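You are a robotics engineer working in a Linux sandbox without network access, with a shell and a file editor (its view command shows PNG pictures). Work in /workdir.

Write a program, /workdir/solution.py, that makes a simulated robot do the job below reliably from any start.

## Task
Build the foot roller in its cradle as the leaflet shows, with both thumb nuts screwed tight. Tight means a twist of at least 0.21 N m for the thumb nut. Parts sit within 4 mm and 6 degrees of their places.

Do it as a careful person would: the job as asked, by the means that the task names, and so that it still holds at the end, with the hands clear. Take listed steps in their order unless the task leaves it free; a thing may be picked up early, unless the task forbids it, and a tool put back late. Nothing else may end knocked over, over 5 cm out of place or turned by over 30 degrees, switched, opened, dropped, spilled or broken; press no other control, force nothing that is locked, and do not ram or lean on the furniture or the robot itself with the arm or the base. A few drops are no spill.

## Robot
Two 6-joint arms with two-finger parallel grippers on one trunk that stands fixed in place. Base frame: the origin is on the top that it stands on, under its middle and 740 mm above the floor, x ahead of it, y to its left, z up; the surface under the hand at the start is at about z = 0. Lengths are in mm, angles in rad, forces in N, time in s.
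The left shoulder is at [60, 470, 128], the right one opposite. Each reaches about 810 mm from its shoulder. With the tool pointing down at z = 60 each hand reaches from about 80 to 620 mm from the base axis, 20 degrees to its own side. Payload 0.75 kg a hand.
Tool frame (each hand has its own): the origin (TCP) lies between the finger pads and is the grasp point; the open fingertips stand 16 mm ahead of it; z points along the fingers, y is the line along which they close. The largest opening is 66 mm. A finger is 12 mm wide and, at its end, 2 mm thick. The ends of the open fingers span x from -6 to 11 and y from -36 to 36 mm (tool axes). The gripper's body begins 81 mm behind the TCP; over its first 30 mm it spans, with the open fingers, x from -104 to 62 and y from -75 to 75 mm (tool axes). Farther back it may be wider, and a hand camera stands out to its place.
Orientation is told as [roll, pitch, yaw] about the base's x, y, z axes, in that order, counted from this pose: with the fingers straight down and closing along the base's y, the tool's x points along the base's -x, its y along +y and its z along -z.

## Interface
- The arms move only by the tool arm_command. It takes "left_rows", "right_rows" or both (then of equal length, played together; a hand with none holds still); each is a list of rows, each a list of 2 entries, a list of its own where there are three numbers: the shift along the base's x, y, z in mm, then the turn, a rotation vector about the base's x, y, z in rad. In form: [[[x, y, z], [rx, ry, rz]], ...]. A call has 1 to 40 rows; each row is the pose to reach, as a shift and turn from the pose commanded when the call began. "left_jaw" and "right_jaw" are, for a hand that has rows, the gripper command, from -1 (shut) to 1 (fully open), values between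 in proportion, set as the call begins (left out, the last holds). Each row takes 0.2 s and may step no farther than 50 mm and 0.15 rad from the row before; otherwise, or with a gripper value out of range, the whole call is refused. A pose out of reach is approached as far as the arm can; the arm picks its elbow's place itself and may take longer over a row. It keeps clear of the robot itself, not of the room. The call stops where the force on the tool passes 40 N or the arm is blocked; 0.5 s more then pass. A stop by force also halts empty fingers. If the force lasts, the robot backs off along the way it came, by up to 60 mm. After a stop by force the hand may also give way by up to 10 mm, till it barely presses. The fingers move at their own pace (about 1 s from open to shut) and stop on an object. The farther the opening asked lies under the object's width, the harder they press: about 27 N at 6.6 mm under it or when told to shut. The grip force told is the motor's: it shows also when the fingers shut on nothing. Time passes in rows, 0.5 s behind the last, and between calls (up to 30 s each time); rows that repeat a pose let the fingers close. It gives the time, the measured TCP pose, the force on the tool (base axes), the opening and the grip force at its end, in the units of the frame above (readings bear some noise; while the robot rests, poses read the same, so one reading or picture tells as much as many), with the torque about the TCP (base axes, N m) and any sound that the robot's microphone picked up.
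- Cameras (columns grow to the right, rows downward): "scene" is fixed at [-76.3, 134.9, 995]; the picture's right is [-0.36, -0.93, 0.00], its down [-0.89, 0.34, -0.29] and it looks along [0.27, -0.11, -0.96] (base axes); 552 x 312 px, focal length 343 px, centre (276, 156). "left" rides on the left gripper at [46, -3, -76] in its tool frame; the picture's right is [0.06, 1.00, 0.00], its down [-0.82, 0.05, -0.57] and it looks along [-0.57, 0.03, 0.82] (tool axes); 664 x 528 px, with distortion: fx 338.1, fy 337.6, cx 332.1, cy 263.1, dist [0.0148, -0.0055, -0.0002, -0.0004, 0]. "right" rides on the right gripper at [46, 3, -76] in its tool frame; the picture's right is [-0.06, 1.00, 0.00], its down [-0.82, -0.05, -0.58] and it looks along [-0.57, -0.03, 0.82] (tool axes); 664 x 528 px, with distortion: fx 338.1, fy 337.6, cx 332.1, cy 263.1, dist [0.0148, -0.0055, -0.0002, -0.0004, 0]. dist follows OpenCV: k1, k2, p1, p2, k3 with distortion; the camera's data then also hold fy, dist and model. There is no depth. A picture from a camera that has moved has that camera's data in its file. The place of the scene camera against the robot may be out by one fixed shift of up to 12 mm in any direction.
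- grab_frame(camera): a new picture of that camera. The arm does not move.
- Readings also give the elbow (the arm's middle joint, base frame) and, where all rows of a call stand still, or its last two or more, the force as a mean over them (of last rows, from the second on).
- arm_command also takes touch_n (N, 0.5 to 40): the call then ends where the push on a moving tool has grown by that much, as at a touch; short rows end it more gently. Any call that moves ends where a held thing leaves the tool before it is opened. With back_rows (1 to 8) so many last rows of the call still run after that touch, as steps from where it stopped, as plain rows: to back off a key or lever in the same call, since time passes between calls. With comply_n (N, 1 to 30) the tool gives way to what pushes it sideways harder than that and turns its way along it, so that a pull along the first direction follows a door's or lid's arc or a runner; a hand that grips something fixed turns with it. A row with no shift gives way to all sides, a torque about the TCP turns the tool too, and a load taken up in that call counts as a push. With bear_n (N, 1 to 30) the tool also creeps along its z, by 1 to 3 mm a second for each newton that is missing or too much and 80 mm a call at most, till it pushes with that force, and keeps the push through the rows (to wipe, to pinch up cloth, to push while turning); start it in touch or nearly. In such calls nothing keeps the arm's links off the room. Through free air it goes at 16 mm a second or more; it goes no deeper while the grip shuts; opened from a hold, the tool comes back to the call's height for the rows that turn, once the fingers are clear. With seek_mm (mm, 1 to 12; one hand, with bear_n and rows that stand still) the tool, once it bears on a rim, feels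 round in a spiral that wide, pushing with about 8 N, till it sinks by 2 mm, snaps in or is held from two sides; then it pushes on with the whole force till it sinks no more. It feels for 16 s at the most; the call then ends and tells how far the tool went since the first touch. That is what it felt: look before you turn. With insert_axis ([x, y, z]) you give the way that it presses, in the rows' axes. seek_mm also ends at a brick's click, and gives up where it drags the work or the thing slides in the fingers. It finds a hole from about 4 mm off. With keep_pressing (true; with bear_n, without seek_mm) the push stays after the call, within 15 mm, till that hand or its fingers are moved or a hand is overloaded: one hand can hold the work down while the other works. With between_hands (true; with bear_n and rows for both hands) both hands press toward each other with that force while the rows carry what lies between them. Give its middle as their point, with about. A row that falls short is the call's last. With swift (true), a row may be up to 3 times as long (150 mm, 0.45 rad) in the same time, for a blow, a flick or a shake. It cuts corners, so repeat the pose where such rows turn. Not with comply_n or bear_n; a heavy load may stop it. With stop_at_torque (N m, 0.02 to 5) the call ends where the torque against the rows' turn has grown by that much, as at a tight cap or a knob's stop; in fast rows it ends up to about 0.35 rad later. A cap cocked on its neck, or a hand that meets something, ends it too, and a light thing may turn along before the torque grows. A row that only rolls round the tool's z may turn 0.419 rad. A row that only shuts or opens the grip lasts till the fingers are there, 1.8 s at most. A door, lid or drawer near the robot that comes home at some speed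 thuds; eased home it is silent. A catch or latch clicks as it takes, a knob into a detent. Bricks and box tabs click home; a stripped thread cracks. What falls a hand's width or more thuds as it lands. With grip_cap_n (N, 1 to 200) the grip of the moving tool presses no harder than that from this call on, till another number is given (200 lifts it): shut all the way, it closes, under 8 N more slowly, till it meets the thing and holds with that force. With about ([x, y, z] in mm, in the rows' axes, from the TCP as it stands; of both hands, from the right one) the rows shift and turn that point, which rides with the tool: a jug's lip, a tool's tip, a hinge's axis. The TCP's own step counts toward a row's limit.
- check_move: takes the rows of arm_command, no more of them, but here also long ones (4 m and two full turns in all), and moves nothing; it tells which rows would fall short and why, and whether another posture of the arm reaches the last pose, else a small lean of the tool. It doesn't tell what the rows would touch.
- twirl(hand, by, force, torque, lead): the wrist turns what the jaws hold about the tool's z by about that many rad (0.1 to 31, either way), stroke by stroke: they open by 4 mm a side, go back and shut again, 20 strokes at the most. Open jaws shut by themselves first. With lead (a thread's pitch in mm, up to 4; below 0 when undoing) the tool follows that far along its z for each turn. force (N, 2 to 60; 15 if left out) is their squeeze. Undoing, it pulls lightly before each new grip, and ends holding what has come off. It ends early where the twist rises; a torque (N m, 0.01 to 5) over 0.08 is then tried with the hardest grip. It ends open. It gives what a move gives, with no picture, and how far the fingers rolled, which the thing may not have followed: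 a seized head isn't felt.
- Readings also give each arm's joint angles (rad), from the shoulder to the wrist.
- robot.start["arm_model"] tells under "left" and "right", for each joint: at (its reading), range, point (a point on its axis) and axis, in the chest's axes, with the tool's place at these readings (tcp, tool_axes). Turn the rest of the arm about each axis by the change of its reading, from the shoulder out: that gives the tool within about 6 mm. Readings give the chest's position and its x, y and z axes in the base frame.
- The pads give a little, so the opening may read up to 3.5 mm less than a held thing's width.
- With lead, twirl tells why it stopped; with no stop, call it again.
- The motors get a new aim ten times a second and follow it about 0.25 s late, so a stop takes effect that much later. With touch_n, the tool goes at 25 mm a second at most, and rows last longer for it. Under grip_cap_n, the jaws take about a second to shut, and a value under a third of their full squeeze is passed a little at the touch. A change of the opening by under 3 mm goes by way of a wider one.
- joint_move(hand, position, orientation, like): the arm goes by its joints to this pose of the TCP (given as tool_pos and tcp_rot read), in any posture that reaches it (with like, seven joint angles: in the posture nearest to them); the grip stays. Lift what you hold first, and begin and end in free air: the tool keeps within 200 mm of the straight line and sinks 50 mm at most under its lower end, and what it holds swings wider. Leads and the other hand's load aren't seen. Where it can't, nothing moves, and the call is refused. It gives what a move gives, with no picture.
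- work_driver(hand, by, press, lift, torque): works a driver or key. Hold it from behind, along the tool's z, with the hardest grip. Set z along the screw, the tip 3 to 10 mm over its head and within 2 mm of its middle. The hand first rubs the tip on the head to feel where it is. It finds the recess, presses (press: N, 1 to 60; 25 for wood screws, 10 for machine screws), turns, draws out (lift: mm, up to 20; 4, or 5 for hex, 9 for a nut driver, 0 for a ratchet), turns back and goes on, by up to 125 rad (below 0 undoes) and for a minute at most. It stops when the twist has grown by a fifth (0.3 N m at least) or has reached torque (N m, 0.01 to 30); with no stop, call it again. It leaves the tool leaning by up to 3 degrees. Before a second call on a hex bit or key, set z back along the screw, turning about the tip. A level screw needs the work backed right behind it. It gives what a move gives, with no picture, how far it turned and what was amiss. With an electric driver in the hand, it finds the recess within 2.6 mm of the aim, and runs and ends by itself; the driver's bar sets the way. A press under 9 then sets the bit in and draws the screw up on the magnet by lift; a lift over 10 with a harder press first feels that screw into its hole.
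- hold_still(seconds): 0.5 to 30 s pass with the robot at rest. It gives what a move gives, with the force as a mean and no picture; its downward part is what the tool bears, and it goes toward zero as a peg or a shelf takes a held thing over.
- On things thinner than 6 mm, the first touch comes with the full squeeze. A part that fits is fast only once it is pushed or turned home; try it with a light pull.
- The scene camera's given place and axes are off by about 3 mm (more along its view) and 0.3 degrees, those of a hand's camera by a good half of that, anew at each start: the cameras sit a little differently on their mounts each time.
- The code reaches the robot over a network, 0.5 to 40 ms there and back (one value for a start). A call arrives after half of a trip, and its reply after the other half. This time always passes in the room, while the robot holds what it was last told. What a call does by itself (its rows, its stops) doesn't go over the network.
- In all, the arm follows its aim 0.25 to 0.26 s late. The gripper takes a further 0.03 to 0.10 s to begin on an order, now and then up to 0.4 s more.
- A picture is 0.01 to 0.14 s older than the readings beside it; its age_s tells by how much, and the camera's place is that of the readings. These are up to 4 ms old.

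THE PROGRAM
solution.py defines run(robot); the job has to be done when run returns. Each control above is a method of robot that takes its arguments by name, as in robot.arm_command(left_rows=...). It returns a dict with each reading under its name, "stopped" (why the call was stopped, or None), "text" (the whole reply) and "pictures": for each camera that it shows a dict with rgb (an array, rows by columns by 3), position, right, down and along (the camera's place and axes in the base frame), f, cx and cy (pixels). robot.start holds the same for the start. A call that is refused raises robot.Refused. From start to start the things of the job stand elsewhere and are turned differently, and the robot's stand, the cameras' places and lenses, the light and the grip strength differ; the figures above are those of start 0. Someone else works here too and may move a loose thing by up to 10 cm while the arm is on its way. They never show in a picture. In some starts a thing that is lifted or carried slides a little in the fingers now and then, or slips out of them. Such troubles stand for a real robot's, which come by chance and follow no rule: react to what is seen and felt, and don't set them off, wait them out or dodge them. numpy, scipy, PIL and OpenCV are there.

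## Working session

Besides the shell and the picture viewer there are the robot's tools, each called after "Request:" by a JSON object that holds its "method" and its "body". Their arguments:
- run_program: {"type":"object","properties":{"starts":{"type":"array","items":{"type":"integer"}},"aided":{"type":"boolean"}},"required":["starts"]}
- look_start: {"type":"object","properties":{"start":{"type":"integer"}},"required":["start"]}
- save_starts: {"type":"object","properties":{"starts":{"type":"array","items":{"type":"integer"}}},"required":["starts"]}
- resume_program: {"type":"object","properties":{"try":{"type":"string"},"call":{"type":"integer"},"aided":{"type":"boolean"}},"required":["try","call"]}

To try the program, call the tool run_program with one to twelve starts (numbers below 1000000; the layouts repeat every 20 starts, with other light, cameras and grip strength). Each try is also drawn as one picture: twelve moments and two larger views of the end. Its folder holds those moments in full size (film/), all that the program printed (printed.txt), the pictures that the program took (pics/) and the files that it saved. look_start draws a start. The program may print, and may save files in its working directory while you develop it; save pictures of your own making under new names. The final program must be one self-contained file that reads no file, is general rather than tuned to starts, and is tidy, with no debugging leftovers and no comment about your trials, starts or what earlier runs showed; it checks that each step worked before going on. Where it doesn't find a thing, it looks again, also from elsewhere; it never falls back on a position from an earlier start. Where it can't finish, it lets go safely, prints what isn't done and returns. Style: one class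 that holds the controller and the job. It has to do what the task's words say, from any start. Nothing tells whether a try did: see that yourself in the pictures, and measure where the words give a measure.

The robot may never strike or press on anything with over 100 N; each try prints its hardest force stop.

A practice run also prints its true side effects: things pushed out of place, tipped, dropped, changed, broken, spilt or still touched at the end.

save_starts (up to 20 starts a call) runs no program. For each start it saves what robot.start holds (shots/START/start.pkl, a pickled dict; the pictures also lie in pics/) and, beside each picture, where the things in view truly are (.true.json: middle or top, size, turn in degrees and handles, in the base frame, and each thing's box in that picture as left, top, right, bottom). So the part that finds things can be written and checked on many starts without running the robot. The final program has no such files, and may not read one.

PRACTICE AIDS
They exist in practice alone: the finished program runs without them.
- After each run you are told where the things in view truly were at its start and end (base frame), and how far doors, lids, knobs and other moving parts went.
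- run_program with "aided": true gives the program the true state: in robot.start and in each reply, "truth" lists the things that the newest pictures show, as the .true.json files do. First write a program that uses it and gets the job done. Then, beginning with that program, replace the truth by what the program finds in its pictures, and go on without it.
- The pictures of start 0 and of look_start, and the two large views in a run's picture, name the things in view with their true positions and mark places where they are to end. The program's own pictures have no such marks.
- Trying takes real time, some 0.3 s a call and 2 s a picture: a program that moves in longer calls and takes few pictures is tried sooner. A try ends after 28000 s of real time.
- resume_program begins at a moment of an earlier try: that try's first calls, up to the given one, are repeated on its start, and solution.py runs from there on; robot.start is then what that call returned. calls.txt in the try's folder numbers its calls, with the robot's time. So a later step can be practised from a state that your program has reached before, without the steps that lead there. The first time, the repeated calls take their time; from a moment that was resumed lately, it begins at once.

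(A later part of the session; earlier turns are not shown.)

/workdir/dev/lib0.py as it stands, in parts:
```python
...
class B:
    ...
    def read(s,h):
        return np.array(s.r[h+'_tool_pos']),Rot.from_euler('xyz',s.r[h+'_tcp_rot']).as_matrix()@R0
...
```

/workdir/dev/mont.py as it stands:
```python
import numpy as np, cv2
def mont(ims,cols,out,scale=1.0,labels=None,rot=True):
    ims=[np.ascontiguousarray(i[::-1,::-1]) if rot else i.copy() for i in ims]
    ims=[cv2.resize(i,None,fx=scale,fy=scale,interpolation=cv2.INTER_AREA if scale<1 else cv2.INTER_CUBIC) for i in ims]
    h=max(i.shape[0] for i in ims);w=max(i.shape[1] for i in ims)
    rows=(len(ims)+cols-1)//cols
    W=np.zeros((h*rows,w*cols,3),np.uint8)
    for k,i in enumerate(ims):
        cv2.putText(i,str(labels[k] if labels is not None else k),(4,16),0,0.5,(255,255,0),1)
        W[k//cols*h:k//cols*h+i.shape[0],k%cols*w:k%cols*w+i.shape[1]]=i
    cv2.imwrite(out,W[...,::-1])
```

View /workdir/pics/h.png

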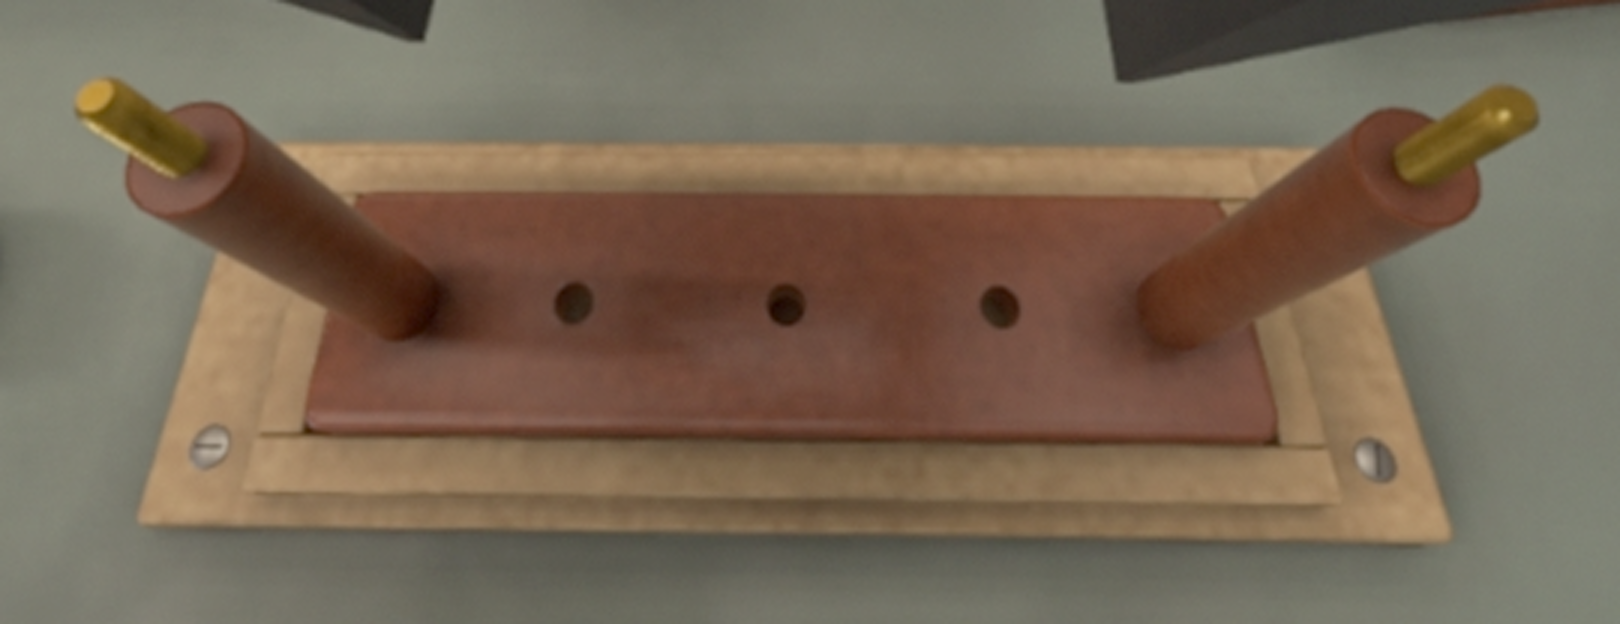

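View /workdir/pics/h2.png

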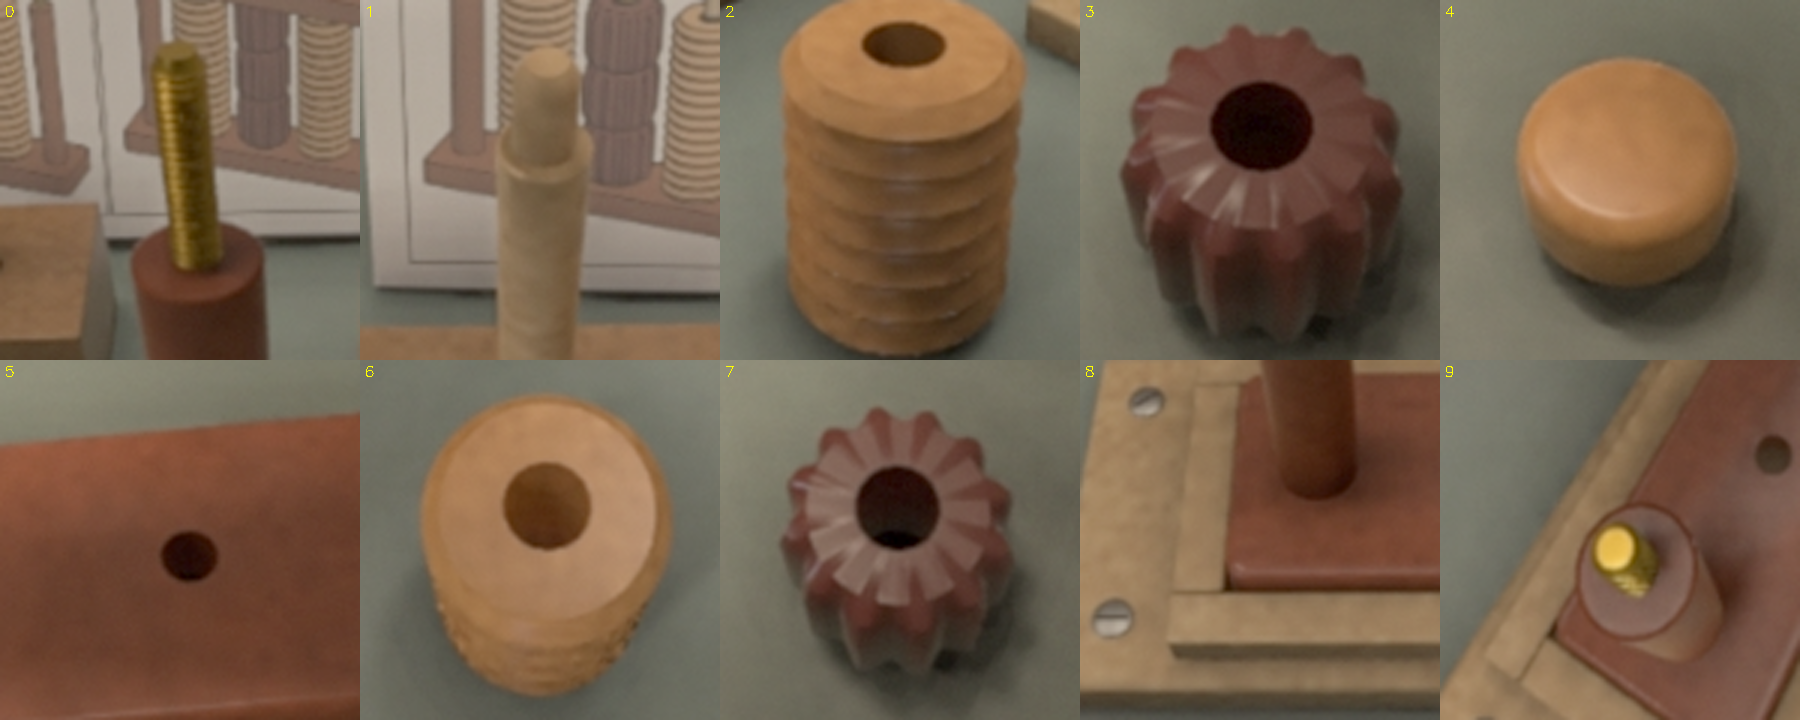

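```bash
cd /workdir && python3 -c "
import pickle,numpy as np
from scipy.spatial.transform import Rotation as Rot
np.set_printoptions(precision=4,suppress=True,linewidth=200)
for s in range(0,20,3):
    st=pickle.load(open(f'shots/{s}/start.pkl','rb'))
    for h in ('left','right'):
        p=st['pictures'][h]
        R=Rot.from_euler('xyz',st[h+'_tcp_rot']).as_matrix()@np.diag([-1,1,-1])
        print(s,h,p['rgb'].shape,p['f'],p['fy'],p['cx'],p['cy'],p['dist'],R.T@(p['position']-st[h+'_tool_pos']),R.T@p['along'],R.T@p['right'])
"
cat > dev/t1.py <<'EOF'
import pickle,numpy as np,cv2
from scipy.optimize import least_squares
from scipy.spatial.transform import Rotation as Rot
np.set_printoptions(precision=2,suppress=True,linewidth=200)
L=pickle.load(open('runs/003_start0/log.pkl','rb'))['log']
P=[l for l in L if l['kind']=='pic']
p=P[4]['pic']
def px(x,y): return [663-(80+(x+.5)/3-.5),527-(320+(y+.5)/3-.5)]
obs=np.array([px(574,303),px(786,304),px(999,307),px(93,98),px(1517,105),px(186,161),px(1416,167),px(138,525),px(1452,542),px(209,446),px(1375,460)])
K=np.array([[p['f'],0,p['cx']],[0,p['fy'],p['cy']],[0,0,1]])
Rc=np.array([p['right'],p['down'],p['along']]).T
def f(x):
    a,b,zp,l,w,sl,sw=x[6:]
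    X=np.array([[0,a,26],[0,0,26],[0,-a,26],[0,b,149],[0,-b,149],[0,b,zp],[0,-b,zp],[-w,l,12],[-w,-l,12],[-sw,sl,12],[-sw,-sl,12]])+[280,30,0]
    R=Rot.from_rotvec(x[:3]).as_matrix()@Rc
    Y=(X-p['position']-x[3:6])@R
    return np.r_[(cv2.projectPoints(Y,np.zeros(3),np.zeros(3),K,p['dist'])[0][:,0]-obs).ravel(),x[3:6]/50]
r=least_squares(f,[0,0,0,0,0,0,45,82,126,128,42,118,28])
print(np.degrees(r.x[:3]),r.x[3:],r.fun)
EOF
python3 dev/t1.py
```

```text
0 left (528, 664, 3) 338.1 337.6 332.1 263.1 [ 0.0148 -0.0055 -0.0002 -0.0004  0.    ] [ 46.3636  -2.5356 -76.5126] [-0.5734  0.0355  0.8185] [ 0.059   0.9983 -0.002 ]
0 right (528, 664, 3) 338.1 337.6 332.1 263.1 [ 0.0148 -0.0055 -0.0002 -0.0004  0.    ] [ 46.1472   1.7774 -75.8966] [-0.574  -0.0344  0.8182] [-0.0595  0.9982  0.0003]
3 left (528, 664, 3) 338.1 337.6 332.1 263.1 [ 0.0148 -0.0055 -0.0002 -0.0004  0.    ] [ 46.1999  -3.0701 -76.453 ] [-0.5758  0.0344  0.8169] [0.0605 0.9982 0.0008]
3 right (528, 664, 3) 338.1 337.6 332.1 263.1 [ 0.0148 -0.0055 -0.0002 -0.0004  0.    ] [ 47.701    3.0772 -75.7235] [-0.5749 -0.0332  0.8176] [-0.0586  0.9982 -0.0008]
6 left (528, 664, 3) 338.1 337.6 332.1 263.1 [ 0.0148 -0.0055 -0.0002 -0.0004  0.    ] [ 46.6221  -2.5151 -76.3789] [-0.5735  0.035   0.8185] [0.0617 0.998  0.0005]
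6 right (528, 664, 3) 338.1 337.6 332.1 263.1 [ 0.0148 -0.0055 -0.0002 -0.0004  0.    ] [ 45.2997   2.2102 -75.9939] [-0.5731 -0.0337  0.8188] [-0.0583  0.9983  0.0004]
9 left (528, 664, 3) 338.1 337.6 332.1 263.1 [ 0.0148 -0.0055 -0.0002 -0.0004  0.    ] [ 46.2451  -2.7648 -76.4264] [-0.5746  0.0352  0.8178] [ 0.0593  0.9982 -0.0014]
9 right (528, 664, 3) 338.1 337.6 332.1 263.1 [ 0.0148 -0.0055 -0.0002 -0.0004  0.    ] [ 47.4089   2.5197 -76.094 ] [-0.5752 -0.033   0.8174] [-0.0595  0.9982 -0.0015]
12 left (528, 664, 3) 338.1 337.6 332.1 263.1 [ 0.0148 -0.0055 -0.0002 -0.0004  0.    ] [ 46.6511  -2.5804 -76.2171] [-0.5744  0.0332  0.8179] [0.059  0.9983 0.0009]
12 right (528, 664, 3) 338.1 337.6 332.1 263.1 [ 0.0148 -0.0055 -0.0002 -0.0004  0.    ] [ 45.4657   2.4576 -75.813 ] [-0.5753 -0.0348  0.8171] [-0.059   0.9982  0.001 ]
15 left (528, 664, 3) 338.1 337.6 332.1 263.1 [ 0.0148 -0.0055 -0.0002 -0.0004  0.    ] [ 46.5149  -3.0371 -76.4282] [-0.5745  0.0359  0.8177] [ 0.0594  0.9982 -0.0021]
15 right (528, 664, 3) 338.1 337.6 332.1 263.1 [ 0.0148 -0.0055 -0.0002 -0.0004  0.    ] [ 46.7325   4.0039 -76.027 ] [-0.5733 -0.0336  0.8187] [-0.0593  0.9982 -0.0006]
18 left (528, 664, 3) 338.1 337.6 332.1 263.1 [ 0.0148 -0.0055 -0.0002 -0.0004  0.    ] [ 46.2545  -2.5509 -76.4182] [-0.5734  0.0338  0.8187] [0.0589 0.9983 0.0001]
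18 right (528, 664, 3) 338.1 337.6 332.1 263.1 [ 0.0148 -0.0055 -0.0002 -0.0004  0.    ] [ 47.38     3.4015 -75.9158] [-0.5736 -0.0352  0.8184] [-0.0607  0.9981  0.0004]
[ 0.74 -0.5  -2.29] [ -1.68   3.49   4.84  47.13  87.75 124.72 136.91  40.91 126.37  26.64] [ 0.05  0.03  0.18 -0.17  0.05  0.13 -0.26 -0.05 -0.24  0.03  0.32  0.24  0.31 -0.2   0.03 -0.04  0.02  0.03 -0.19 -0.13 -0.19  0.13 -0.03  0.07  0.1 ]
```

```bash
cd /workdir && python3 -c "
import sys; sys.path.insert(0,'dev')
from mont import *; import pickle
L=pickle.load(open('runs/003_start0/log.pkl','rb'))['log']
P=[l for l in L if l['kind']=='pic']
g=lambda i:(255*(P[i]['pic']['rgb']/255.)**0.5).astype(np.uint8)
a=g(28)[::-1,::-1][10:310,200:420]; b=g(29)[::-1,::-1][10:310,230:450]
s=cv2.resize(np.hstack([a,b]),None,fx=1.5,fy=1.5,interpolation=cv2.INTER_CUBIC)
mont([g(23),g(30),s],3,'pics/h.png',1,rot=False)
print(P[23]['r']['right_opening'],P[30]['r']['right_opening'],P[30]['r']['right_finger_force'])
"
```

```text
65.8 0.1 19.2
```

View /workdir/pics/h.png

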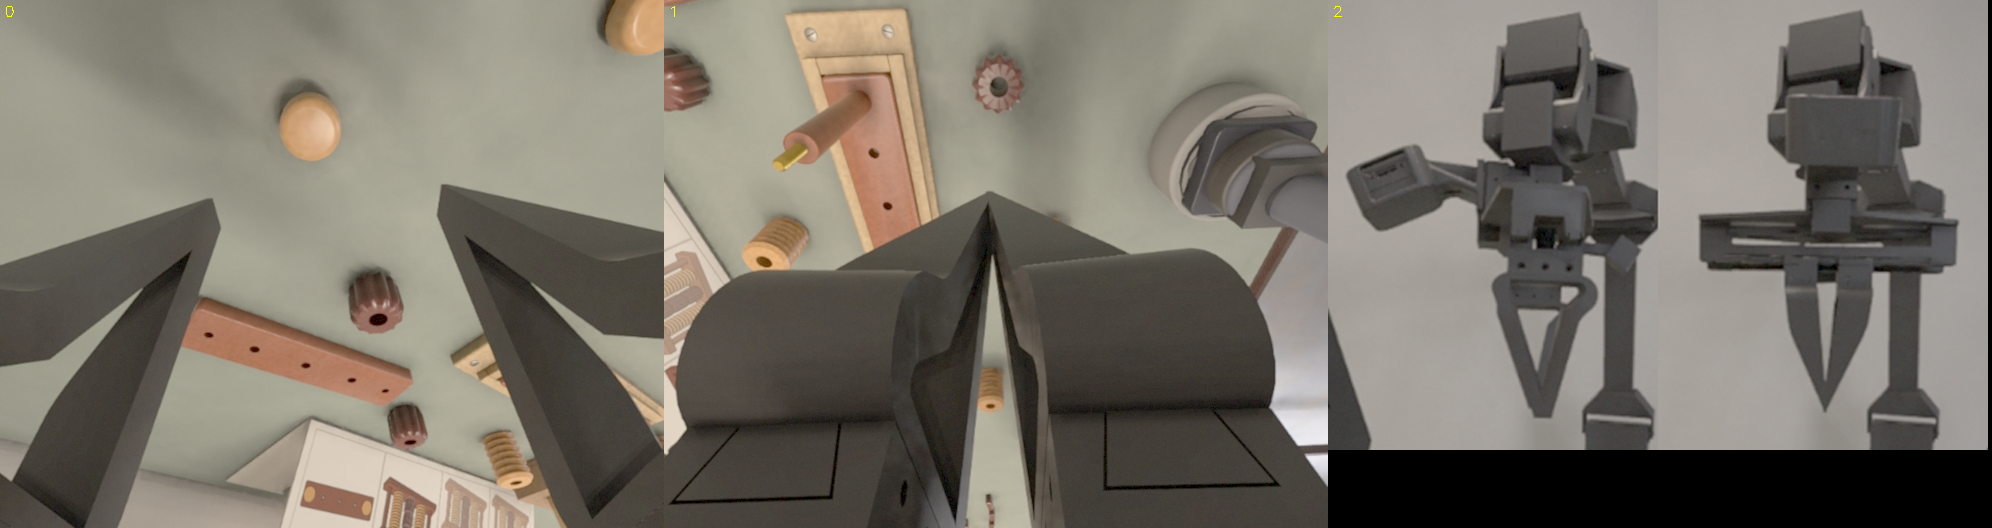

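```bash
cd /workdir && cat > dev/v0.py <<'EOF'
import numpy as np, cv2
from types import SimpleNamespace as NS
from scipy.spatial.transform import Rotation
from scipy.optimize import least_squares
DOWN=np.diag([-1.,1,-1])
def rot(v): return cv2.Rodrigues(np.asarray(v,float))[0]
def rotvec(R): return Rotation.from_matrix(R).as_rotvec()
def pose(p=(0,0,0),R=None):
    T=np.eye(4); T[:3,3]=p
    if R is not None: T[:3,:3]=R
    return T
inv=np.linalg.inv
def apply(T,X): return np.asarray(X,float)@T[:3,:3].T+T[:3,3]
def nudged(T,d): return pose(T[:3,3]+d[:3],rot(d[3:6])@T[:3,:3])
def unit(v): return v/(np.linalg.norm(v,axis=-1,keepdims=True)+1e-12)
def project(v,C,X):
    Y=(np.asarray(X,float)-C[:3,3])@C[:3,:3]
    z=np.maximum(Y[...,2],1.0); x=Y[...,0]/z; y=Y[...,1]/z
    k1,k2,p1,p2,k3=v.dist
    r2=np.minimum(x*x+y*y,2.0); g=1+r2*(k1+r2*(k2+r2*k3))
    return np.stack([v.f[0]*(x*g+2*p1*x*y+p2*(r2+2*x*x))+v.c[0],v.f[1]*(y*g+p1*(r2+2*y*y)+2*p2*x*y)+v.c[1]],-1)
def sample(img,px,fill=None):
    p=np.asarray(px,np.float32).reshape(-1,2); n=len(p)
    p=np.vstack([p,np.zeros((-n%256,2),np.float32)]).reshape(-1,256,2)
    if fill is None: o=cv2.remap(img,p,None,cv2.INTER_LINEAR,borderMode=cv2.BORDER_REPLICATE)
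    else: o=cv2.remap(img,p,None,cv2.INTER_LINEAR,borderValue=fill)
    return o.reshape((-1,)+img.shape[2:])[:n].reshape(np.shape(px)[:-1]+img.shape[2:])
FINGER=[[(x,y,15.5) for x in(-3,7.5) for y in(0,2)]+[(x,y,-30) for x in(-16.5,21.5) for y in(1.5,17)]+[(x,y,-50) for x in(-23,28) for y in(2,20)],
        [(x,y,z) for x,z in((-23,-50),(28,-50),(31,-58),(28,-66),(-23,-66)) for y in(2,21)]]
def tool_of(r,h): return pose(r[h+'_tool_pos'],Rotation.from_euler('xyz',r[h+'_tcp_rot']).as_matrix()@DOWN)
def make_view(p,r=None,h=None):
    v=NS(rgb=p['rgb'],f=np.array([p['f'],p.get('fy',p['f'])]),c=np.array([p['cx'],p['cy']]),dist=np.array(p.get('dist',np.zeros(5))))
    v.read=pose(p['position'],Rotation.from_matrix(np.array([p['right'],p['down'],p['along']]).T).as_matrix())
    v.cam=v.read.copy()
    v.img=v.rgb.astype(np.float32)
    m=np.zeros(v.rgb.shape[:2],np.uint8)
    if h in('left','right'):
        v.mount=inv(tool_of(r,h))@v.read; v.q=np.delete(r[h+'_joint angles'],2); v.hand=h
        for sg in(1,-1):
            for part in FINGER:
                X=(np.array(part,float)+[0,r[h+'_opening']/2,0])*[1,sg,1]
                cv2.fillConvexPoly(m,cv2.convexHull(project(v,v.mount,X).round().astype(np.int32)),1)
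        m=cv2.dilate(m,np.ones((15,15),np.uint8))
    v.free=(1-m).astype(np.float32)
    l=np.log(cv2.GaussianBlur(v.img,(0,0),0.8)+4)
    f=np.dstack([l[...,0]-l[...,1],l[...,1]-l[...,2],l[...,1]])
    g=f[...,0]-0.35*f[...,1]
    ok=(m==0)&(v.img[...,1]>40)
    t=ok&(g<np.percentile(g[ok],15))
    v.table=np.median(f[t],0)
    v.feat=(f-v.table).astype(np.float32)
    return v
def edge_offsets(v,px,n,want,reach):
    """want: (N,3) expected feature step along the normal."""
    t=np.arange(-reach-3,reach+3.01,0.5)
    tan=n[:,::-1]*[1,-1]
    P=px[:,None,None]+t[None,:,None,None]*n[:,None,None]+np.array([-1,0,1.])[None,None,:,None]*tan[:,None,None]
    F=sample(v.feat,P).mean(2)
    W=np.array([1,0.5,0.45])
    w=want*W; mag=np.linalg.norm(w,axis=1)
    D=(F[:,8:]-F[:,:-8])[:,2:-2]*W
    s=np.einsum('ntc,nc->nt',D,w/mag[:,None])
    s=s-0.3*np.sqrt(np.maximum((D**2).sum(2)-s*s,0))
    tt=t[6:-6]
    k=np.argmax(s*(1-0.3*(tt/reach)**2),1); i=np.arange(len(px))
    strength=s[i,k]/mag
    I=sample(v.img,P).mean(2)[i[:,None],k[:,None]+np.arange(13)]
    d=I[:,10:].mean(1)-I[:,:3].mean(1)
    g=np.diff(np.einsum('ntc,nc->nt',I,unit(d)),axis=1)
    g=g*np.exp(-0.5*((np.arange(12)-5.5)/5)**2)
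    g=np.maximum(g-0.4*g.max(1,keepdims=True),0)+1e-9
    off=tt[k]+(g*(np.arange(12)-5.5)*0.5).sum(1)/g.sum(1)
    ok=(strength>0.3)&(k>0)&(k<len(tt)-1)&(sample(v.free,px+off[:,None]*n,0)>0.99)&(sample(v.free,px+(off[:,None]+3)*n,0)>0.5)&(sample(v.free,px+(off[:,None]-3)*n,0)>0.5)
    return off,ok
def hidden(eye,X,a,b,r):
    """segment eye->X passes through cylinder a-b of radius r"""
    ax=b-a;L=np.linalg.norm(ax);ax=ax/L
    e=eye-a;d=X-eye
    ez=e@ax;dz=d@ax;dz=np.where(abs(dz)<1e-6,1e-6,dz)
    er=e-ez*ax;dr=d-dz[:,None]*ax
    t0=(0-ez)/dz;t1=(L-ez)/dz
    lo=np.maximum(np.minimum(t0,t1),0);hi=np.minimum(np.maximum(t0,t1),1)
    t=np.clip(-(dr@er)/((dr*dr).sum(1)+1e-9),lo,hi)
    return (hi>lo)&(np.linalg.norm(er+t[:,None]*dr,axis=1)<r)
def draw(v,px,col,img=None,s=1):
    if img is None: img=cv2.resize((255*(v.rgb/255.)**0.7).astype(np.uint8),None,fx=s,fy=s,interpolation=cv2.INTER_CUBIC)
    for p in np.asarray(px).reshape(-1,2):
        if np.all(abs(p)<5000): cv2.circle(img,tuple(((p+.5)*s*16-8).round().astype(int).tolist()),12,col,-1,cv2.LINE_AA,4)
    return img
EOF
cat > dev/t2.py <<'EOF'
import sys; sys.path.insert(0,'dev')
from v0 import *; from mont import mont; import pickle,time
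np.set_printoptions(precision=2,suppress=True,linewidth=200)
L=pickle.load(open('runs/003_start0/log.pkl','rb'))['log']
P=[l for l in L if l['kind']=='pic']
TABLE=np.array([0,0,0.]);CRADLE=np.array([0.36,0.3,0.05]);RED=np.array([0.75,0.1,-0.7]);BRASS=np.array([0.3,1.2,0]);HOLE=np.array([0.6,0.3,-1.5])
D0=dict(cl=134,cw=41,ch=12,ez=22,pitch=46,hr=4.3,post=85,pr=8,pz=125,sr=3,sz=149)
def edges(eye,D,ref=None):
    D=NS(**D);E=[];Z=np.array([0,0,1.])
    def line(a,b,out,want,n,g):
        a=np.array(a,float);b=np.array(b,float);s=(np.arange(n)+.5)/n
        E.append((a+s[:,None]*(b-a),np.tile(unit(b-a),(n,1)),np.tile(out,(n,1)),np.tile(want,(n,1)),np.full(n,g)))
    def ring(c,r,want,ang,g):
        o=np.c_[np.cos(ang),np.sin(ang),0*ang];n=len(ang)
        E.append((c+r*o,np.cross(Z,o),o,np.tile(want,(n,1)),np.full(n,g)))
    for s in(1,-1):
        z=D.ch if s*eye[1]<D0['cw'] else 0
        line((-D.cl+4,s*D.cw,z),(D.cl-4,s*D.cw,z),(0,s,0),TABLE-CRADLE,36,0 if z else 1)
        z=D.ch if s*eye[0]<D0['cl'] else 0
        line((s*D.cl,-D.cw+4,z),(s*D.cl,D.cw-4,z),(s,0,0),TABLE-CRADLE,14,0 if z else 1)
        if s*eye[1]<24-15: line((-96,s*23.6,25.3),(96,s*23.6,25.3),(0,s,0),CRADLE-RED,30,2)
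        else: line((-96,s*24.3,D.ez),(96,s*24.3,D.ez),(0,s,0),CRADLE-RED,30,3)
        if s*eye[0]<100-15: line((s*99.6,-20,25.3),(s*99.6,20,25.3),(s,0,0),CRADLE-RED,8,2)
        else: line((s*100.3,-20,D.ez),(s*100.3,20,D.ez),(s,0,0),CRADLE-RED,8,3)
    for k in(-1,0,1): ring(np.array([k*D.pitch,0,26]),D.hr,RED-HOLE,np.arange(12)*np.pi/6,4)
    for s in(1,-1):
        c=np.array([s*D.post,0,0]);d=eye-np.array([s*D0['post'],0,0]);a=np.arctan2(d[1],d[0]);dist=np.hypot(*d[:2])
        for r,r0,z0,z1,col,n,g in((D.pr,8,30,D.pz-2,RED,20,5),(D.sr,3,D.pz+3,D.sz-2,BRASS,8,7)):
            g+=s>0
            b=np.arccos(min(1,r0/dist))
            if dist>r0+12:
                for sd in(1,-1):
                    o=np.array([np.cos(a+sd*b),np.sin(a+sd*b),0])
                    line(c+r*o+z0*Z,c+r*o+z1*Z,o,CRADLE/2-col,n,g)
            ring(c+Z*(D.pz-.2 if r0>5 else D.sz-.7),r,CRADLE/2-col,a+np.linspace(b+.3,2*np.pi-b-.3,10 if r0>5 else 7),g)
    X,T,O,W,G=[np.concatenate(e) for e in zip(*E)]
    return X,T,O,W,G
def visible(eye,X,G):
    ok=np.ones(len(X),bool)
    for s in(1,-1):
        c=np.array([s*D0['post'],0,0.])
        ok&=~(hidden(eye,X,c+[0,0,26],c+[0,0,126],10)&(G!=5+(s>0))&(G!=7+(s>0)))
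        ok&=~(hidden(eye,X,c+[0,0,125],c+[0,0,150],4)&(G!=7+(s>0)))
    return ok
def region():
    g=np.mgrid[-156:157:8,-64:65:8].reshape(2,-1).T.astype(float)
    a=abs(g)
    red=(a[:,0]<100)&(a[:,1]<24);cr=(a[:,0]<134)&(a[:,1]<41)
    X=np.c_[g,np.where(red,26,np.where(cr,14,0))];w=np.where(red,RED[0],np.where(cr,CRADLE[0],0))
    return X,w
def coarse(v,C,span=0.14):
    X,w=region();ok=visible(C[:3,3],X,np.zeros(len(X)));X=X[ok];w=w[ok]
    z=np.arange(30,124,4.)
    for s in(1,-1): X=np.r_[X,np.c_[0*z+s*85,0*z,z]];w=np.r_[w,0*z+RED[0]]
    a=np.dstack([cv2.GaussianBlur(v.feat[...,0],(0,0),2),v.free])
    def score(C):
        s=sample(a,project(v,C,X),0)
        return (s[:,1]*(0.22-np.minimum(abs(s[:,0]-w),0.4))*np.where(w>0,1,0.3)).sum()
    for st,n in((0.03,4),(0.01,2)):
        g=np.mgrid[-n:n+1,-n:n+1,-n//2:n//2+1].reshape(3,-1).T*st
        cs=[C@pose(R=rot(d)) for d in g]
        C=cs[int(np.argmax([score(c) for c in cs]))]
    return C
def measure(v,C,D,reach):
    X,T,O,W,G=edges(C[:3,3],D)
    px=project(v,C,X);t=unit(project(v,C,X+.2*T)-px);n=t[:,::-1]*[1,-1]
    n*=np.sign(((project(v,C,X+.2*O)-px)*n).sum(1))[:,None]
    off,ok=edge_offsets(v,px,n,W,reach)
    ok&=visible(C[:3,3],X,G)
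    return X,px+off[:,None]*n,n,ok,G
def fit(v,C,D):
    C0=C
    for reach in(12,8,5,3,3):
        X,q,n,ok,G=measure(v,C,D,reach)
        f=lambda d:np.r_[((project(v,nudged(C,d),X[ok])-q[ok])*n[ok]).sum(1),(C[:3,3]+d[:3]-C0[:3,3])/30]
        r=least_squares(f,np.zeros(6),loss='cauchy',f_scale=reach/5,x_scale=[1,1,1,.005,.005,.005])
        C=nudged(C,r.x)
    return C,r.fun[:-3]
if __name__=='__main__':
    F=pose([280,30,0],rot([0,0,np.pi/2]))
    V=[]
    for i in [1,2,3,4,5,6,7,8,9,10,11,18,25,26,30]:
        v=make_view(P[i]['pic'],P[i]['r'],P[i]['h']);t=time.time()
        C=coarse(v,inv(F)@v.read);t1=time.time()
        v.C,res=fit(v,C,D0);V.append(v)
    D=dict(D0);keys=[k for k in D if k not in()]
    for it in range(3):
        M=[measure(v,v.C,D,3) for v in V]
        def f(x):
            Dx=dict(D);Dx.update({k:D[k]+x[j] for j,k in enumerate(keys)});o=[]
            for j,(v,(X,q,n,ok,G)) in enumerate(zip(V,M)):
                X=edges(v.C[:3,3],Dx)[0]
                o.append(((project(v,nudged(v.C,x[len(keys)+6*j:][:6]),X[ok])-q[ok])*n[ok]).sum(1))
            return np.concatenate(o)
        r=least_squares(f,np.zeros(len(keys)+6*len(V)),loss='cauchy',f_scale=.5,x_scale='jac',max_nfev=12)
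        for j,k in enumerate(keys):D[k]+=r.x[j]
        for j,v in enumerate(V):v.C=nudged(v.C,r.x[len(keys)+6*j:][:6])
        print({k:round(float(x),2) for k,x in D.items()},np.median(abs(r.fun)))
    G=np.concatenate([m[4][m[3]] for m in M])
    for g in range(9):print(g,(G==g).sum(),np.median(r.fun[G==g]).round(2),np.median(abs(r.fun[G==g])).round(2))
    ims=[]
    for v in V:
        W=F@v.C;X,q,n,ok,G=measure(v,v.C,D,3)
        Tt=W@inv(v.mount);Tr=v.read@inv(v.mount)
        print(v.hand,v.q,ok.sum(),Tt[:3,3]-Tr[:3,3],np.degrees(rotvec(W[:3,:3]@v.read[:3,:3].T)),v.table)
        im=draw(v,project(v,v.C,X[ok]),(0,255,0));im=draw(v,project(v,v.C,X[~ok]),(0,0,255),im);im[v.free==0,2]+=40;ims.append(im)
    mont([ims[i] for i in(0,1,3,7,13,14)],3,'pics/h.png',0.9)
EOF
time python3 dev/t2.py
```

```text
{'cl': 133.16, 'cw': 39.23, 'ch': 11.98, 'ez': 21.27, 'pitch': 45.52, 'hr': 3.94, 'post': 82.32, 'pr': 7.63, 'pz': 125.16, 'sr': 2.72, 'sz': 146.98} 0.20057502057656018
{'cl': 133.23, 'cw': 39.21, 'ch': 11.66, 'ez': 21.08, 'pitch': 45.54, 'hr': 3.94, 'post': 82.21, 'pr': 7.62, 'pz': 125.34, 'sr': 2.67, 'sz': 147.04} 0.19014830213924294
{'cl': 133.24, 'cw': 39.2, 'ch': 11.68, 'ez': 21.04, 'pitch': 45.55, 'hr': 3.95, 'post': 82.23, 'pr': 7.62, 'pz': 125.35, 'sr': 2.67, 'sz': 147.05} 0.19234670026903206
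0 612 -0.03 0.12
1 292 0.27 0.56
2 347 -0.04 0.19
3 349 -0.21 0.32
4 409 0.03 0.19
5 309 0.04 0.11
6 181 -0.02 0.13
7 172 -0.01 0.38
8 157 0.03 0.33
left [ 0.99  0.2   1.31  0.02  1.65 -0.  ] 212 [ 2.76  0.38 -5.4 ] [ 0.42 -0.16 -2.02] [-0.04  0.15  4.43]
left [ 1.06  0.33  1.21  0.02  1.61 -0.01] 246 [ 2.91  1.02 -4.22] [ 0.48 -0.16 -2.21] [-0.04  0.15  4.45]
left [ 1.1   0.48  1.01  0.02  1.66 -0.01] 207 [ 2.95  2.31 -5.22] [ 0.07 -0.18 -2.25] [-0.04  0.15  4.41]
left [ 1.1   0.48  1.01 -0.    1.65  1.09] 299 [ 1.9   2.74 -3.93] [ 0.66 -0.15 -2.29] [-0.03  0.15  4.6 ]
left [ 1.2   0.41  1.14 -0.    1.6   1.1 ] 175 [8.61 7.21 2.47] [-0.87  2.38 -2.72] [-0.03  0.15  4.58]
left [ 1.26  0.38  1.32 -0.01  1.45  1.25] 138 [ 4.07  2.05 -4.29] [ 1.07  0.04 -2.05] [-0.03  0.16  4.43]
left [ 1.26  0.38  1.43 -0.01  1.32  1.25] 122 [9.1  5.65 0.54] [-0.26  3.29 -3.06] [-0.03  0.16  4.49]
left [ 1.17  0.2   1.67 -0.01  1.28  1.16] 167 [ 4.04  2.31 -3.71] [ 0.77  0.19 -2.07] [-0.03  0.16  4.42]
left [ 1.17  0.15  1.5  -0.01  1.52  1.16] 193 [ 2.31  2.21 -4.09] [ 0.65 -0.19 -2.17] [-0.02  0.16  4.53]
left [ 1.1   0.22  1.46  0.02  1.13 -0.01] 167 [ 2.99  1.82 -5.11] [ 0.59 -0.87 -1.98] [-0.04  0.15  4.45]
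left [ 1.13  0.34  1.28  0.02  1.19 -0.01] 131 [ 2.97  1.21 -4.87] [ 0.73 -0.86 -1.96] [-0.04  0.15  4.51]
left [ 0.94 -0.11  1.78  0.02  1.47 -0.01] 249 [ 2.24  0.95 -3.24] [ 0.52 -0.21 -2.09] [-0.04  0.15  4.52]
right [ 0.84 -0.23  1.91  0.02  1.46 -0.01] 102 [-8.28 10.92  8.53] [ 1.25 -0.02  0.76] [0.01 0.21 4.71]
right [1.23 0.25 1.27 0.02 1.63 0.  ] 262 [-8.9   8.41 -3.33] [2.72 0.28 1.43] [0.02 0.22 4.76]
right [ 1.24  0.26  1.26  0.02  1.64 -0.33] 160 [-8.7   8.46 -3.49] [2.54 0.37 1.53] [0.01 0.21 4.54]
real	0m46.246s
user	0m50.041s
sys	0m0.244s
```

View /workdir/pics/h.png

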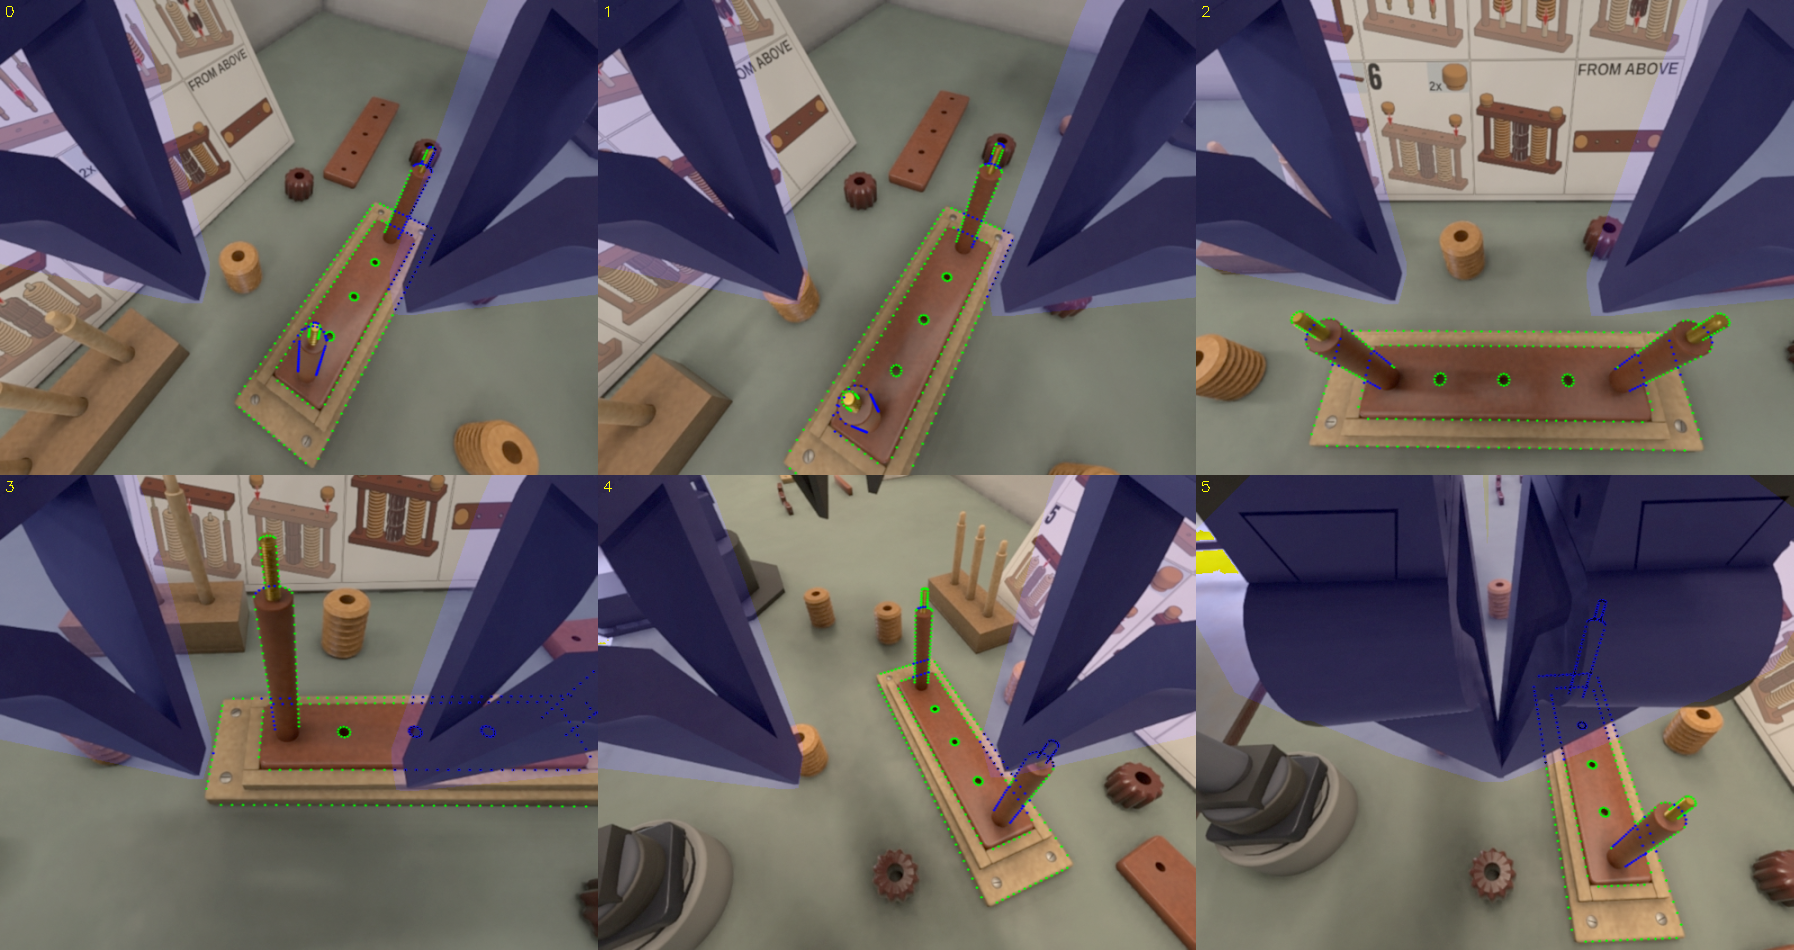

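```bash
cd /workdir && cat > dev/k0.py <<'EOF'
from v0 import *
def chain(start,h):
    m=start['arm_model'][h]; k=[0,1,3,4,5,6]
    return NS(at=np.array(m['at'])[k],axis=unit(np.array(m['axis'])[k]),point=np.array(m['point'])[k]+[0,0,128.],range=np.array(m['range'])[k],
      tool=pose(np.array(m['tcp'])+[0,0,128.],Rotation.from_matrix(np.array(m['tool_axes']).T).as_matrix()))
def forward(c,q,jac=False):
    T=np.eye(4);A=[];P=[]
    for a,p,d in zip(c.axis,c.point,q-c.at):
        A.append(T[:3,:3]@a);P.append(apply(T,p))
        R=rot(a*d);T=T@pose(p-R@p,R)
    T=T@c.tool
    if not jac: return T
    A=np.array(A);P=np.array(P)
    return T,np.c_[np.cross(A,T[:3,3]-P),A].T,P
def gap(A,B): return np.r_[B[:3,3]-A[:3,3],rotvec(B[:3,:3]@A[:3,:3].T)]
def inverse(c,T,q):
    q=np.array(q,float);W=np.array([1,1,1,200,200,200.])
    for _ in range(40):
        F,J,_=forward(c,q,True);e=gap(F,T)*W
        if np.linalg.norm(e)<0.005: return q
        J=J*W[:,None];d=np.linalg.solve(J.T@J+4*np.eye(6),J.T@e)
        q=np.clip(q+d*min(1,0.4/abs(d).max()),c.range[:,0],c.range[:,1])
    return None
EOF
cat > dev/t3.py <<'EOF'
import sys; sys.path.insert(0,'dev')
from k0 import *; import pickle
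np.set_printoptions(precision=1,suppress=True,linewidth=200)
D=pickle.load(open('runs/003_start0/log.pkl','rb'))
ch={h:chain({'arm_model':D['model']},h) for h in('left','right')}
last={h:ch[h].at for h in ch}
for l in D['log']:
    if l['kind']!='move':continue
    h=l['h'];q=np.delete(l['r'][h+'_joint angles'],2)
    T,J,_=forward(ch[h],q,True)
    qc=inverse(ch[h],pose(*l['cmd']),q)
    qr=inverse(ch[h],tool_of(l['r'],h),q)
    tau=J.T@np.r_[np.array(l['r'][h+'_ft_force'])/1000,l['r'][h+'_ft_torque']]
    if qc is None: print('unreach');continue
    print(h[0],gap(T,tool_of(l['r'],h))*[1,1,1,1e3,1e3,1e3],'dq',((qc-last[h])*1000).astype(int),'err',((qc-qr)*1000).round().astype(int),'tau',tau*10);last[h]=qc
for h in ch:
    c=ch[h];T,J,P=forward(c,np.zeros(6),True);print(P.tolist()and P.round(1).tolist(),T[:3,3],(J[3:].T).round(3).tolist(),T[:3,:3].round(3).tolist())
EOF
python3 dev/t3.py
```

```text
r [-0.1  0.2  0.3  0.3 -0.6  0.6] dq [-266 -368  431   -1  -83 -876] err [  7  -9  13 -14 -14   1] tau [ 0.2  1.5 -9.9  0.3 -7.   1. ]
l [-0.2 -0.2 -0.3  1.1  0.8 -0.6] dq [ 100 -150  315    0 -188 -905] err [ 14 -19  19 -17 -16   1] tau [ -0.7  -1.8 -21.2  -0.2 -15.2   0.6]
l [-0.2  0.1 -0.2 -0.4 -0.3 -0.2] dq [  58  155 -126    0  -29    0] err [ 10  11 -14 -16 -11   6] tau [-0.5  6.1 23.  -1.1 16.4 -0.4]
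l [ 0.6  0.1 -0.3 -1.4 -0.7  0.6] dq [  39  144 -196    0   51    0] err [ 10   8 -14 -17  -6   7] tau [-0.7 10.7 27.1 -0.9 18.9  0.4]
l [-0.4 -0.   0.  -0.2 -0.  -0.1] dq [   0    0    0    0    0 1100] err [ 3  2 -5  3  2  8] tau [ 1.7 -4.3 -8.1  0.4 -4.8 -0.1]
l [ 0.   0.2  0.4 -1.   0.1  1. ] dq [ 94 -86 138   0 -52   0] err [  1 -12  -3   2   4   2] tau [  2.3  -2.3 -23.2   0.3 -18.5  -0.5]
l [-0.   0.3  0.1  0.5 -0.6  0.3] dq [  60  -30  181    0 -150  149] err [ -2 -13   1  11  -3   2] tau [  0.6  -1.5 -21.6  -0.1 -16.2  -0.9]
l [ 0.   0.1 -0.2  2.  -0.7 -0.5] dq [   0   29  105    0 -135    0] err [-3 17 -4 12 -4 -1] tau [ 1.  -9.9 -9.6  0.5 -2.2 -0.5]
l [ 0.   0.1 -0.2  0.7 -0.8 -0.9] dq [-100 -207  241    0  -34 -100] err [-7 -9  3  9 -3 -8] tau [ -0.9  -3.1 -20.7  -0.5 -12.6   0.4]
l [ 0.  -0.4  0.5 -2.  -0.4 -0.5] dq [   0  -42 -195    0  238    0] err [ -6  -5 -20   7   1  -6] tau [-2.4 12.2  8.7 -1.2 -0.6  0.4]
l [-0.8  0.2 -0.2 -0.9  2.7 -0. ] dq [  -55    75   -30     0  -394 -1150] err [  4  10 -17 -20 -10   8] tau [-1.8 10.4 26.3 -1.  15.8  0.3]
l [ 0.6  0.3  0.1 -1.8  0.3 -1.2] dq [  33  128 -190    0   61    0] err [ 10  11 -23 -21  -4  13] tau [-1.6  4.  21.2 -0.9 15.   0. ]
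l [ 0.1  0.1 -0.1 -0.8  1.   1.9] dq [-418 -344  433    0  260  719] err [ 0 -5  7 -3 -5  8] tau [ -1.4  -0.5 -17.5  -1.1 -12.4  -0.6]
l [-0.3  0.4 -0.4  0.1  2.6 -0.5] dq [ -67  144   35    0 -180  -70] err [ 0 23 -4 -3 -8 -2] tau [ 2.3 -6.2 -5.9  1.  -0.3  0.2]
l [ 0.1  0.4  0.1 -0.4  0.2  0.6] dq [  67 -144  -36    0  180   70] err [ 10  -4 -13  -3  -2  11] tau [-2.7 10.6 10.1 -1.8  0.7 -0.5]
l [-0.  -0.2 -0.1 -0.5 -0.3  0.1] dq [  67  -61  314    0 -252 -719] err [ 14   3   7 -17 -20   8] tau [  0.1  -1.3 -15.4   0.5  -8.9   0.6]
l [-0.2 -0.2  0.2 -0.9  0.3 -0.9] dq [   0  -22  155    0 -132    0] err [ 15   7   8 -18 -24  19] tau [  0.8   1.6 -15.5   0.6 -10.5   0.5]
l [-0.3  0.3 -0.1  0.9 -0.6 -0.2] dq [   0 -375  440    0 -565    0] err [ 16  21   9 -46 -37  57] tau [  2.4  -3.2 -14.6   0.9  -6.8  -0.2]
l [-0.1  0.2  0.2 -0.4 -0.2 -0.6] dq [ 167  359 -827    0  968    0] err [ 17  20 -15 -16  -5  14] tau [ 0.8  2.2 16.3  0.2  9.7  0.1]
r [ 0.1 -0.  -0.5 -0.2  0.4  1.1] dq [ 195  256  141    0 -398    0] err [ 16  17   2 -17 -15  11] tau [ -3.3  -7.  -10.2  -1.4  -2.7   0.7]
r [ 0.2  0.1  0.1  0.1 -0.6  0.6] dq [   1   26  134    0 -161    0] err [ 17  17   5 -19 -18  14] tau [-3.  -3.7 -4.7 -1.4 -0.9  0.4]
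r [-0.3  0.2  0.1  0.3  1.   0.7] dq [-151  186 -425    0  239    0] err [  5  14 -20 -20  -2  19] tau [ 0.3  1.2 15.3 -0.4 10.1 -0.5]
r [ 0.   0.7  0.6  1.4 -1.8  0.9] dq [  30    2  140    0 -143  599] err [ 9 15 -8 -6  0 13] tau [ -1.8 -10.5  -9.   -1.1  -1.4  -0.8]
r [ 0.1 -0.  -0.1 -0.8  0.1  0.2] dq [  21 -612  565    0   48 -599] err [ 22   7   9 -18 -14  20] tau [ -1.1  -1.6 -11.   -0.8  -6.9   0.2]
r [ 0.2 -0.1  0.2  0.1 -1.5  1.8] dq [   0   37  180    0 -217    0] err [ 24  32   7 -22 -28  31] tau [-1.6 -4.8 -8.6 -1.  -1.6  0.3]
r [ 0.6  0.1  0.  -0.3  0.3 -1.5] dq [ 145   98 -615    0  516    0] err [ 15  10  -7 -16  -6   6] tau [-0.3  4.  15.5  0.3  7.1  0.6]
r [-0.4  0.4 -0.1 -0.3  0.1  1.8] dq [ 383  476 -645    0  169    0] err [ 11   8 -14 -17   0   0] tau [-1.4  7.9 18.6 -0.5 10.1  0.7]
l [-0.1  0.3 -0.  -0.1  1.1  0.1] dq [ -160  -411   522   845  -643 -1201] err [ 19  -8  21  -3 -49   4] tau [ -5.3   0.6 -14.8   2.8  -8.1   0.2]
r [-0.2  0.2  0.6  2.  -0.3  0.1] dq [   0    0    0    0    0 1241] err [ 2  2 -4  5  2  3] tau [-3.8 -0.6 -3.6 -1.3 -2.  -0.5]
r [ 0.   0.4 -0.6 -0.3  0.3 -0.5] dq [    0     0     0    -1     0 -1570] err [  5  -3   2 -20 -13   0] tau [ 2.5  6.1 21.1  0.7 13.8  0.8]
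[[60.0, 470.0, 80.0], [60.0, 470.0, 128.0], [119.6, 470.0, 428.0], [119.5, 470.0, 628.0], [119.5, 470.0, 728.1], [119.6, 470.0, 832.9]] [119.5 469.9 927.8] [[0.0, 0.0, -1.0], [-0.0, 1.0, 0.0], [-0.0, 1.0, -0.0], [0.0, 0.0, -1.0], [-0.0, 1.0, 0.0], [-0.0, 0.0, -1.0]] [[1.0, 0.001, -0.001], [-0.001, 1.0, -0.0], [0.001, 0.0, 1.0]]
[[60.0, -470.0, 80.0], [60.0, -470.0, 128.0], [119.5, -470.0, 428.0], [119.5, -470.0, 628.0], [119.5, -470.0, 728.1], [119.5, -470.0, 832.9]] [ 119.5 -470.   927.8] [[0.0, 0.0, 1.0], [0.0, 1.0, 0.0], [0.0, 1.0, -0.0], [0.0, -0.0, 1.0], [-0.0, 1.0, 0.0], [0.0, -0.0, 1.0]] [[1.0, -0.001, -0.001], [0.001, 1.0, -0.0], [0.001, 0.0, 1.0]]
```

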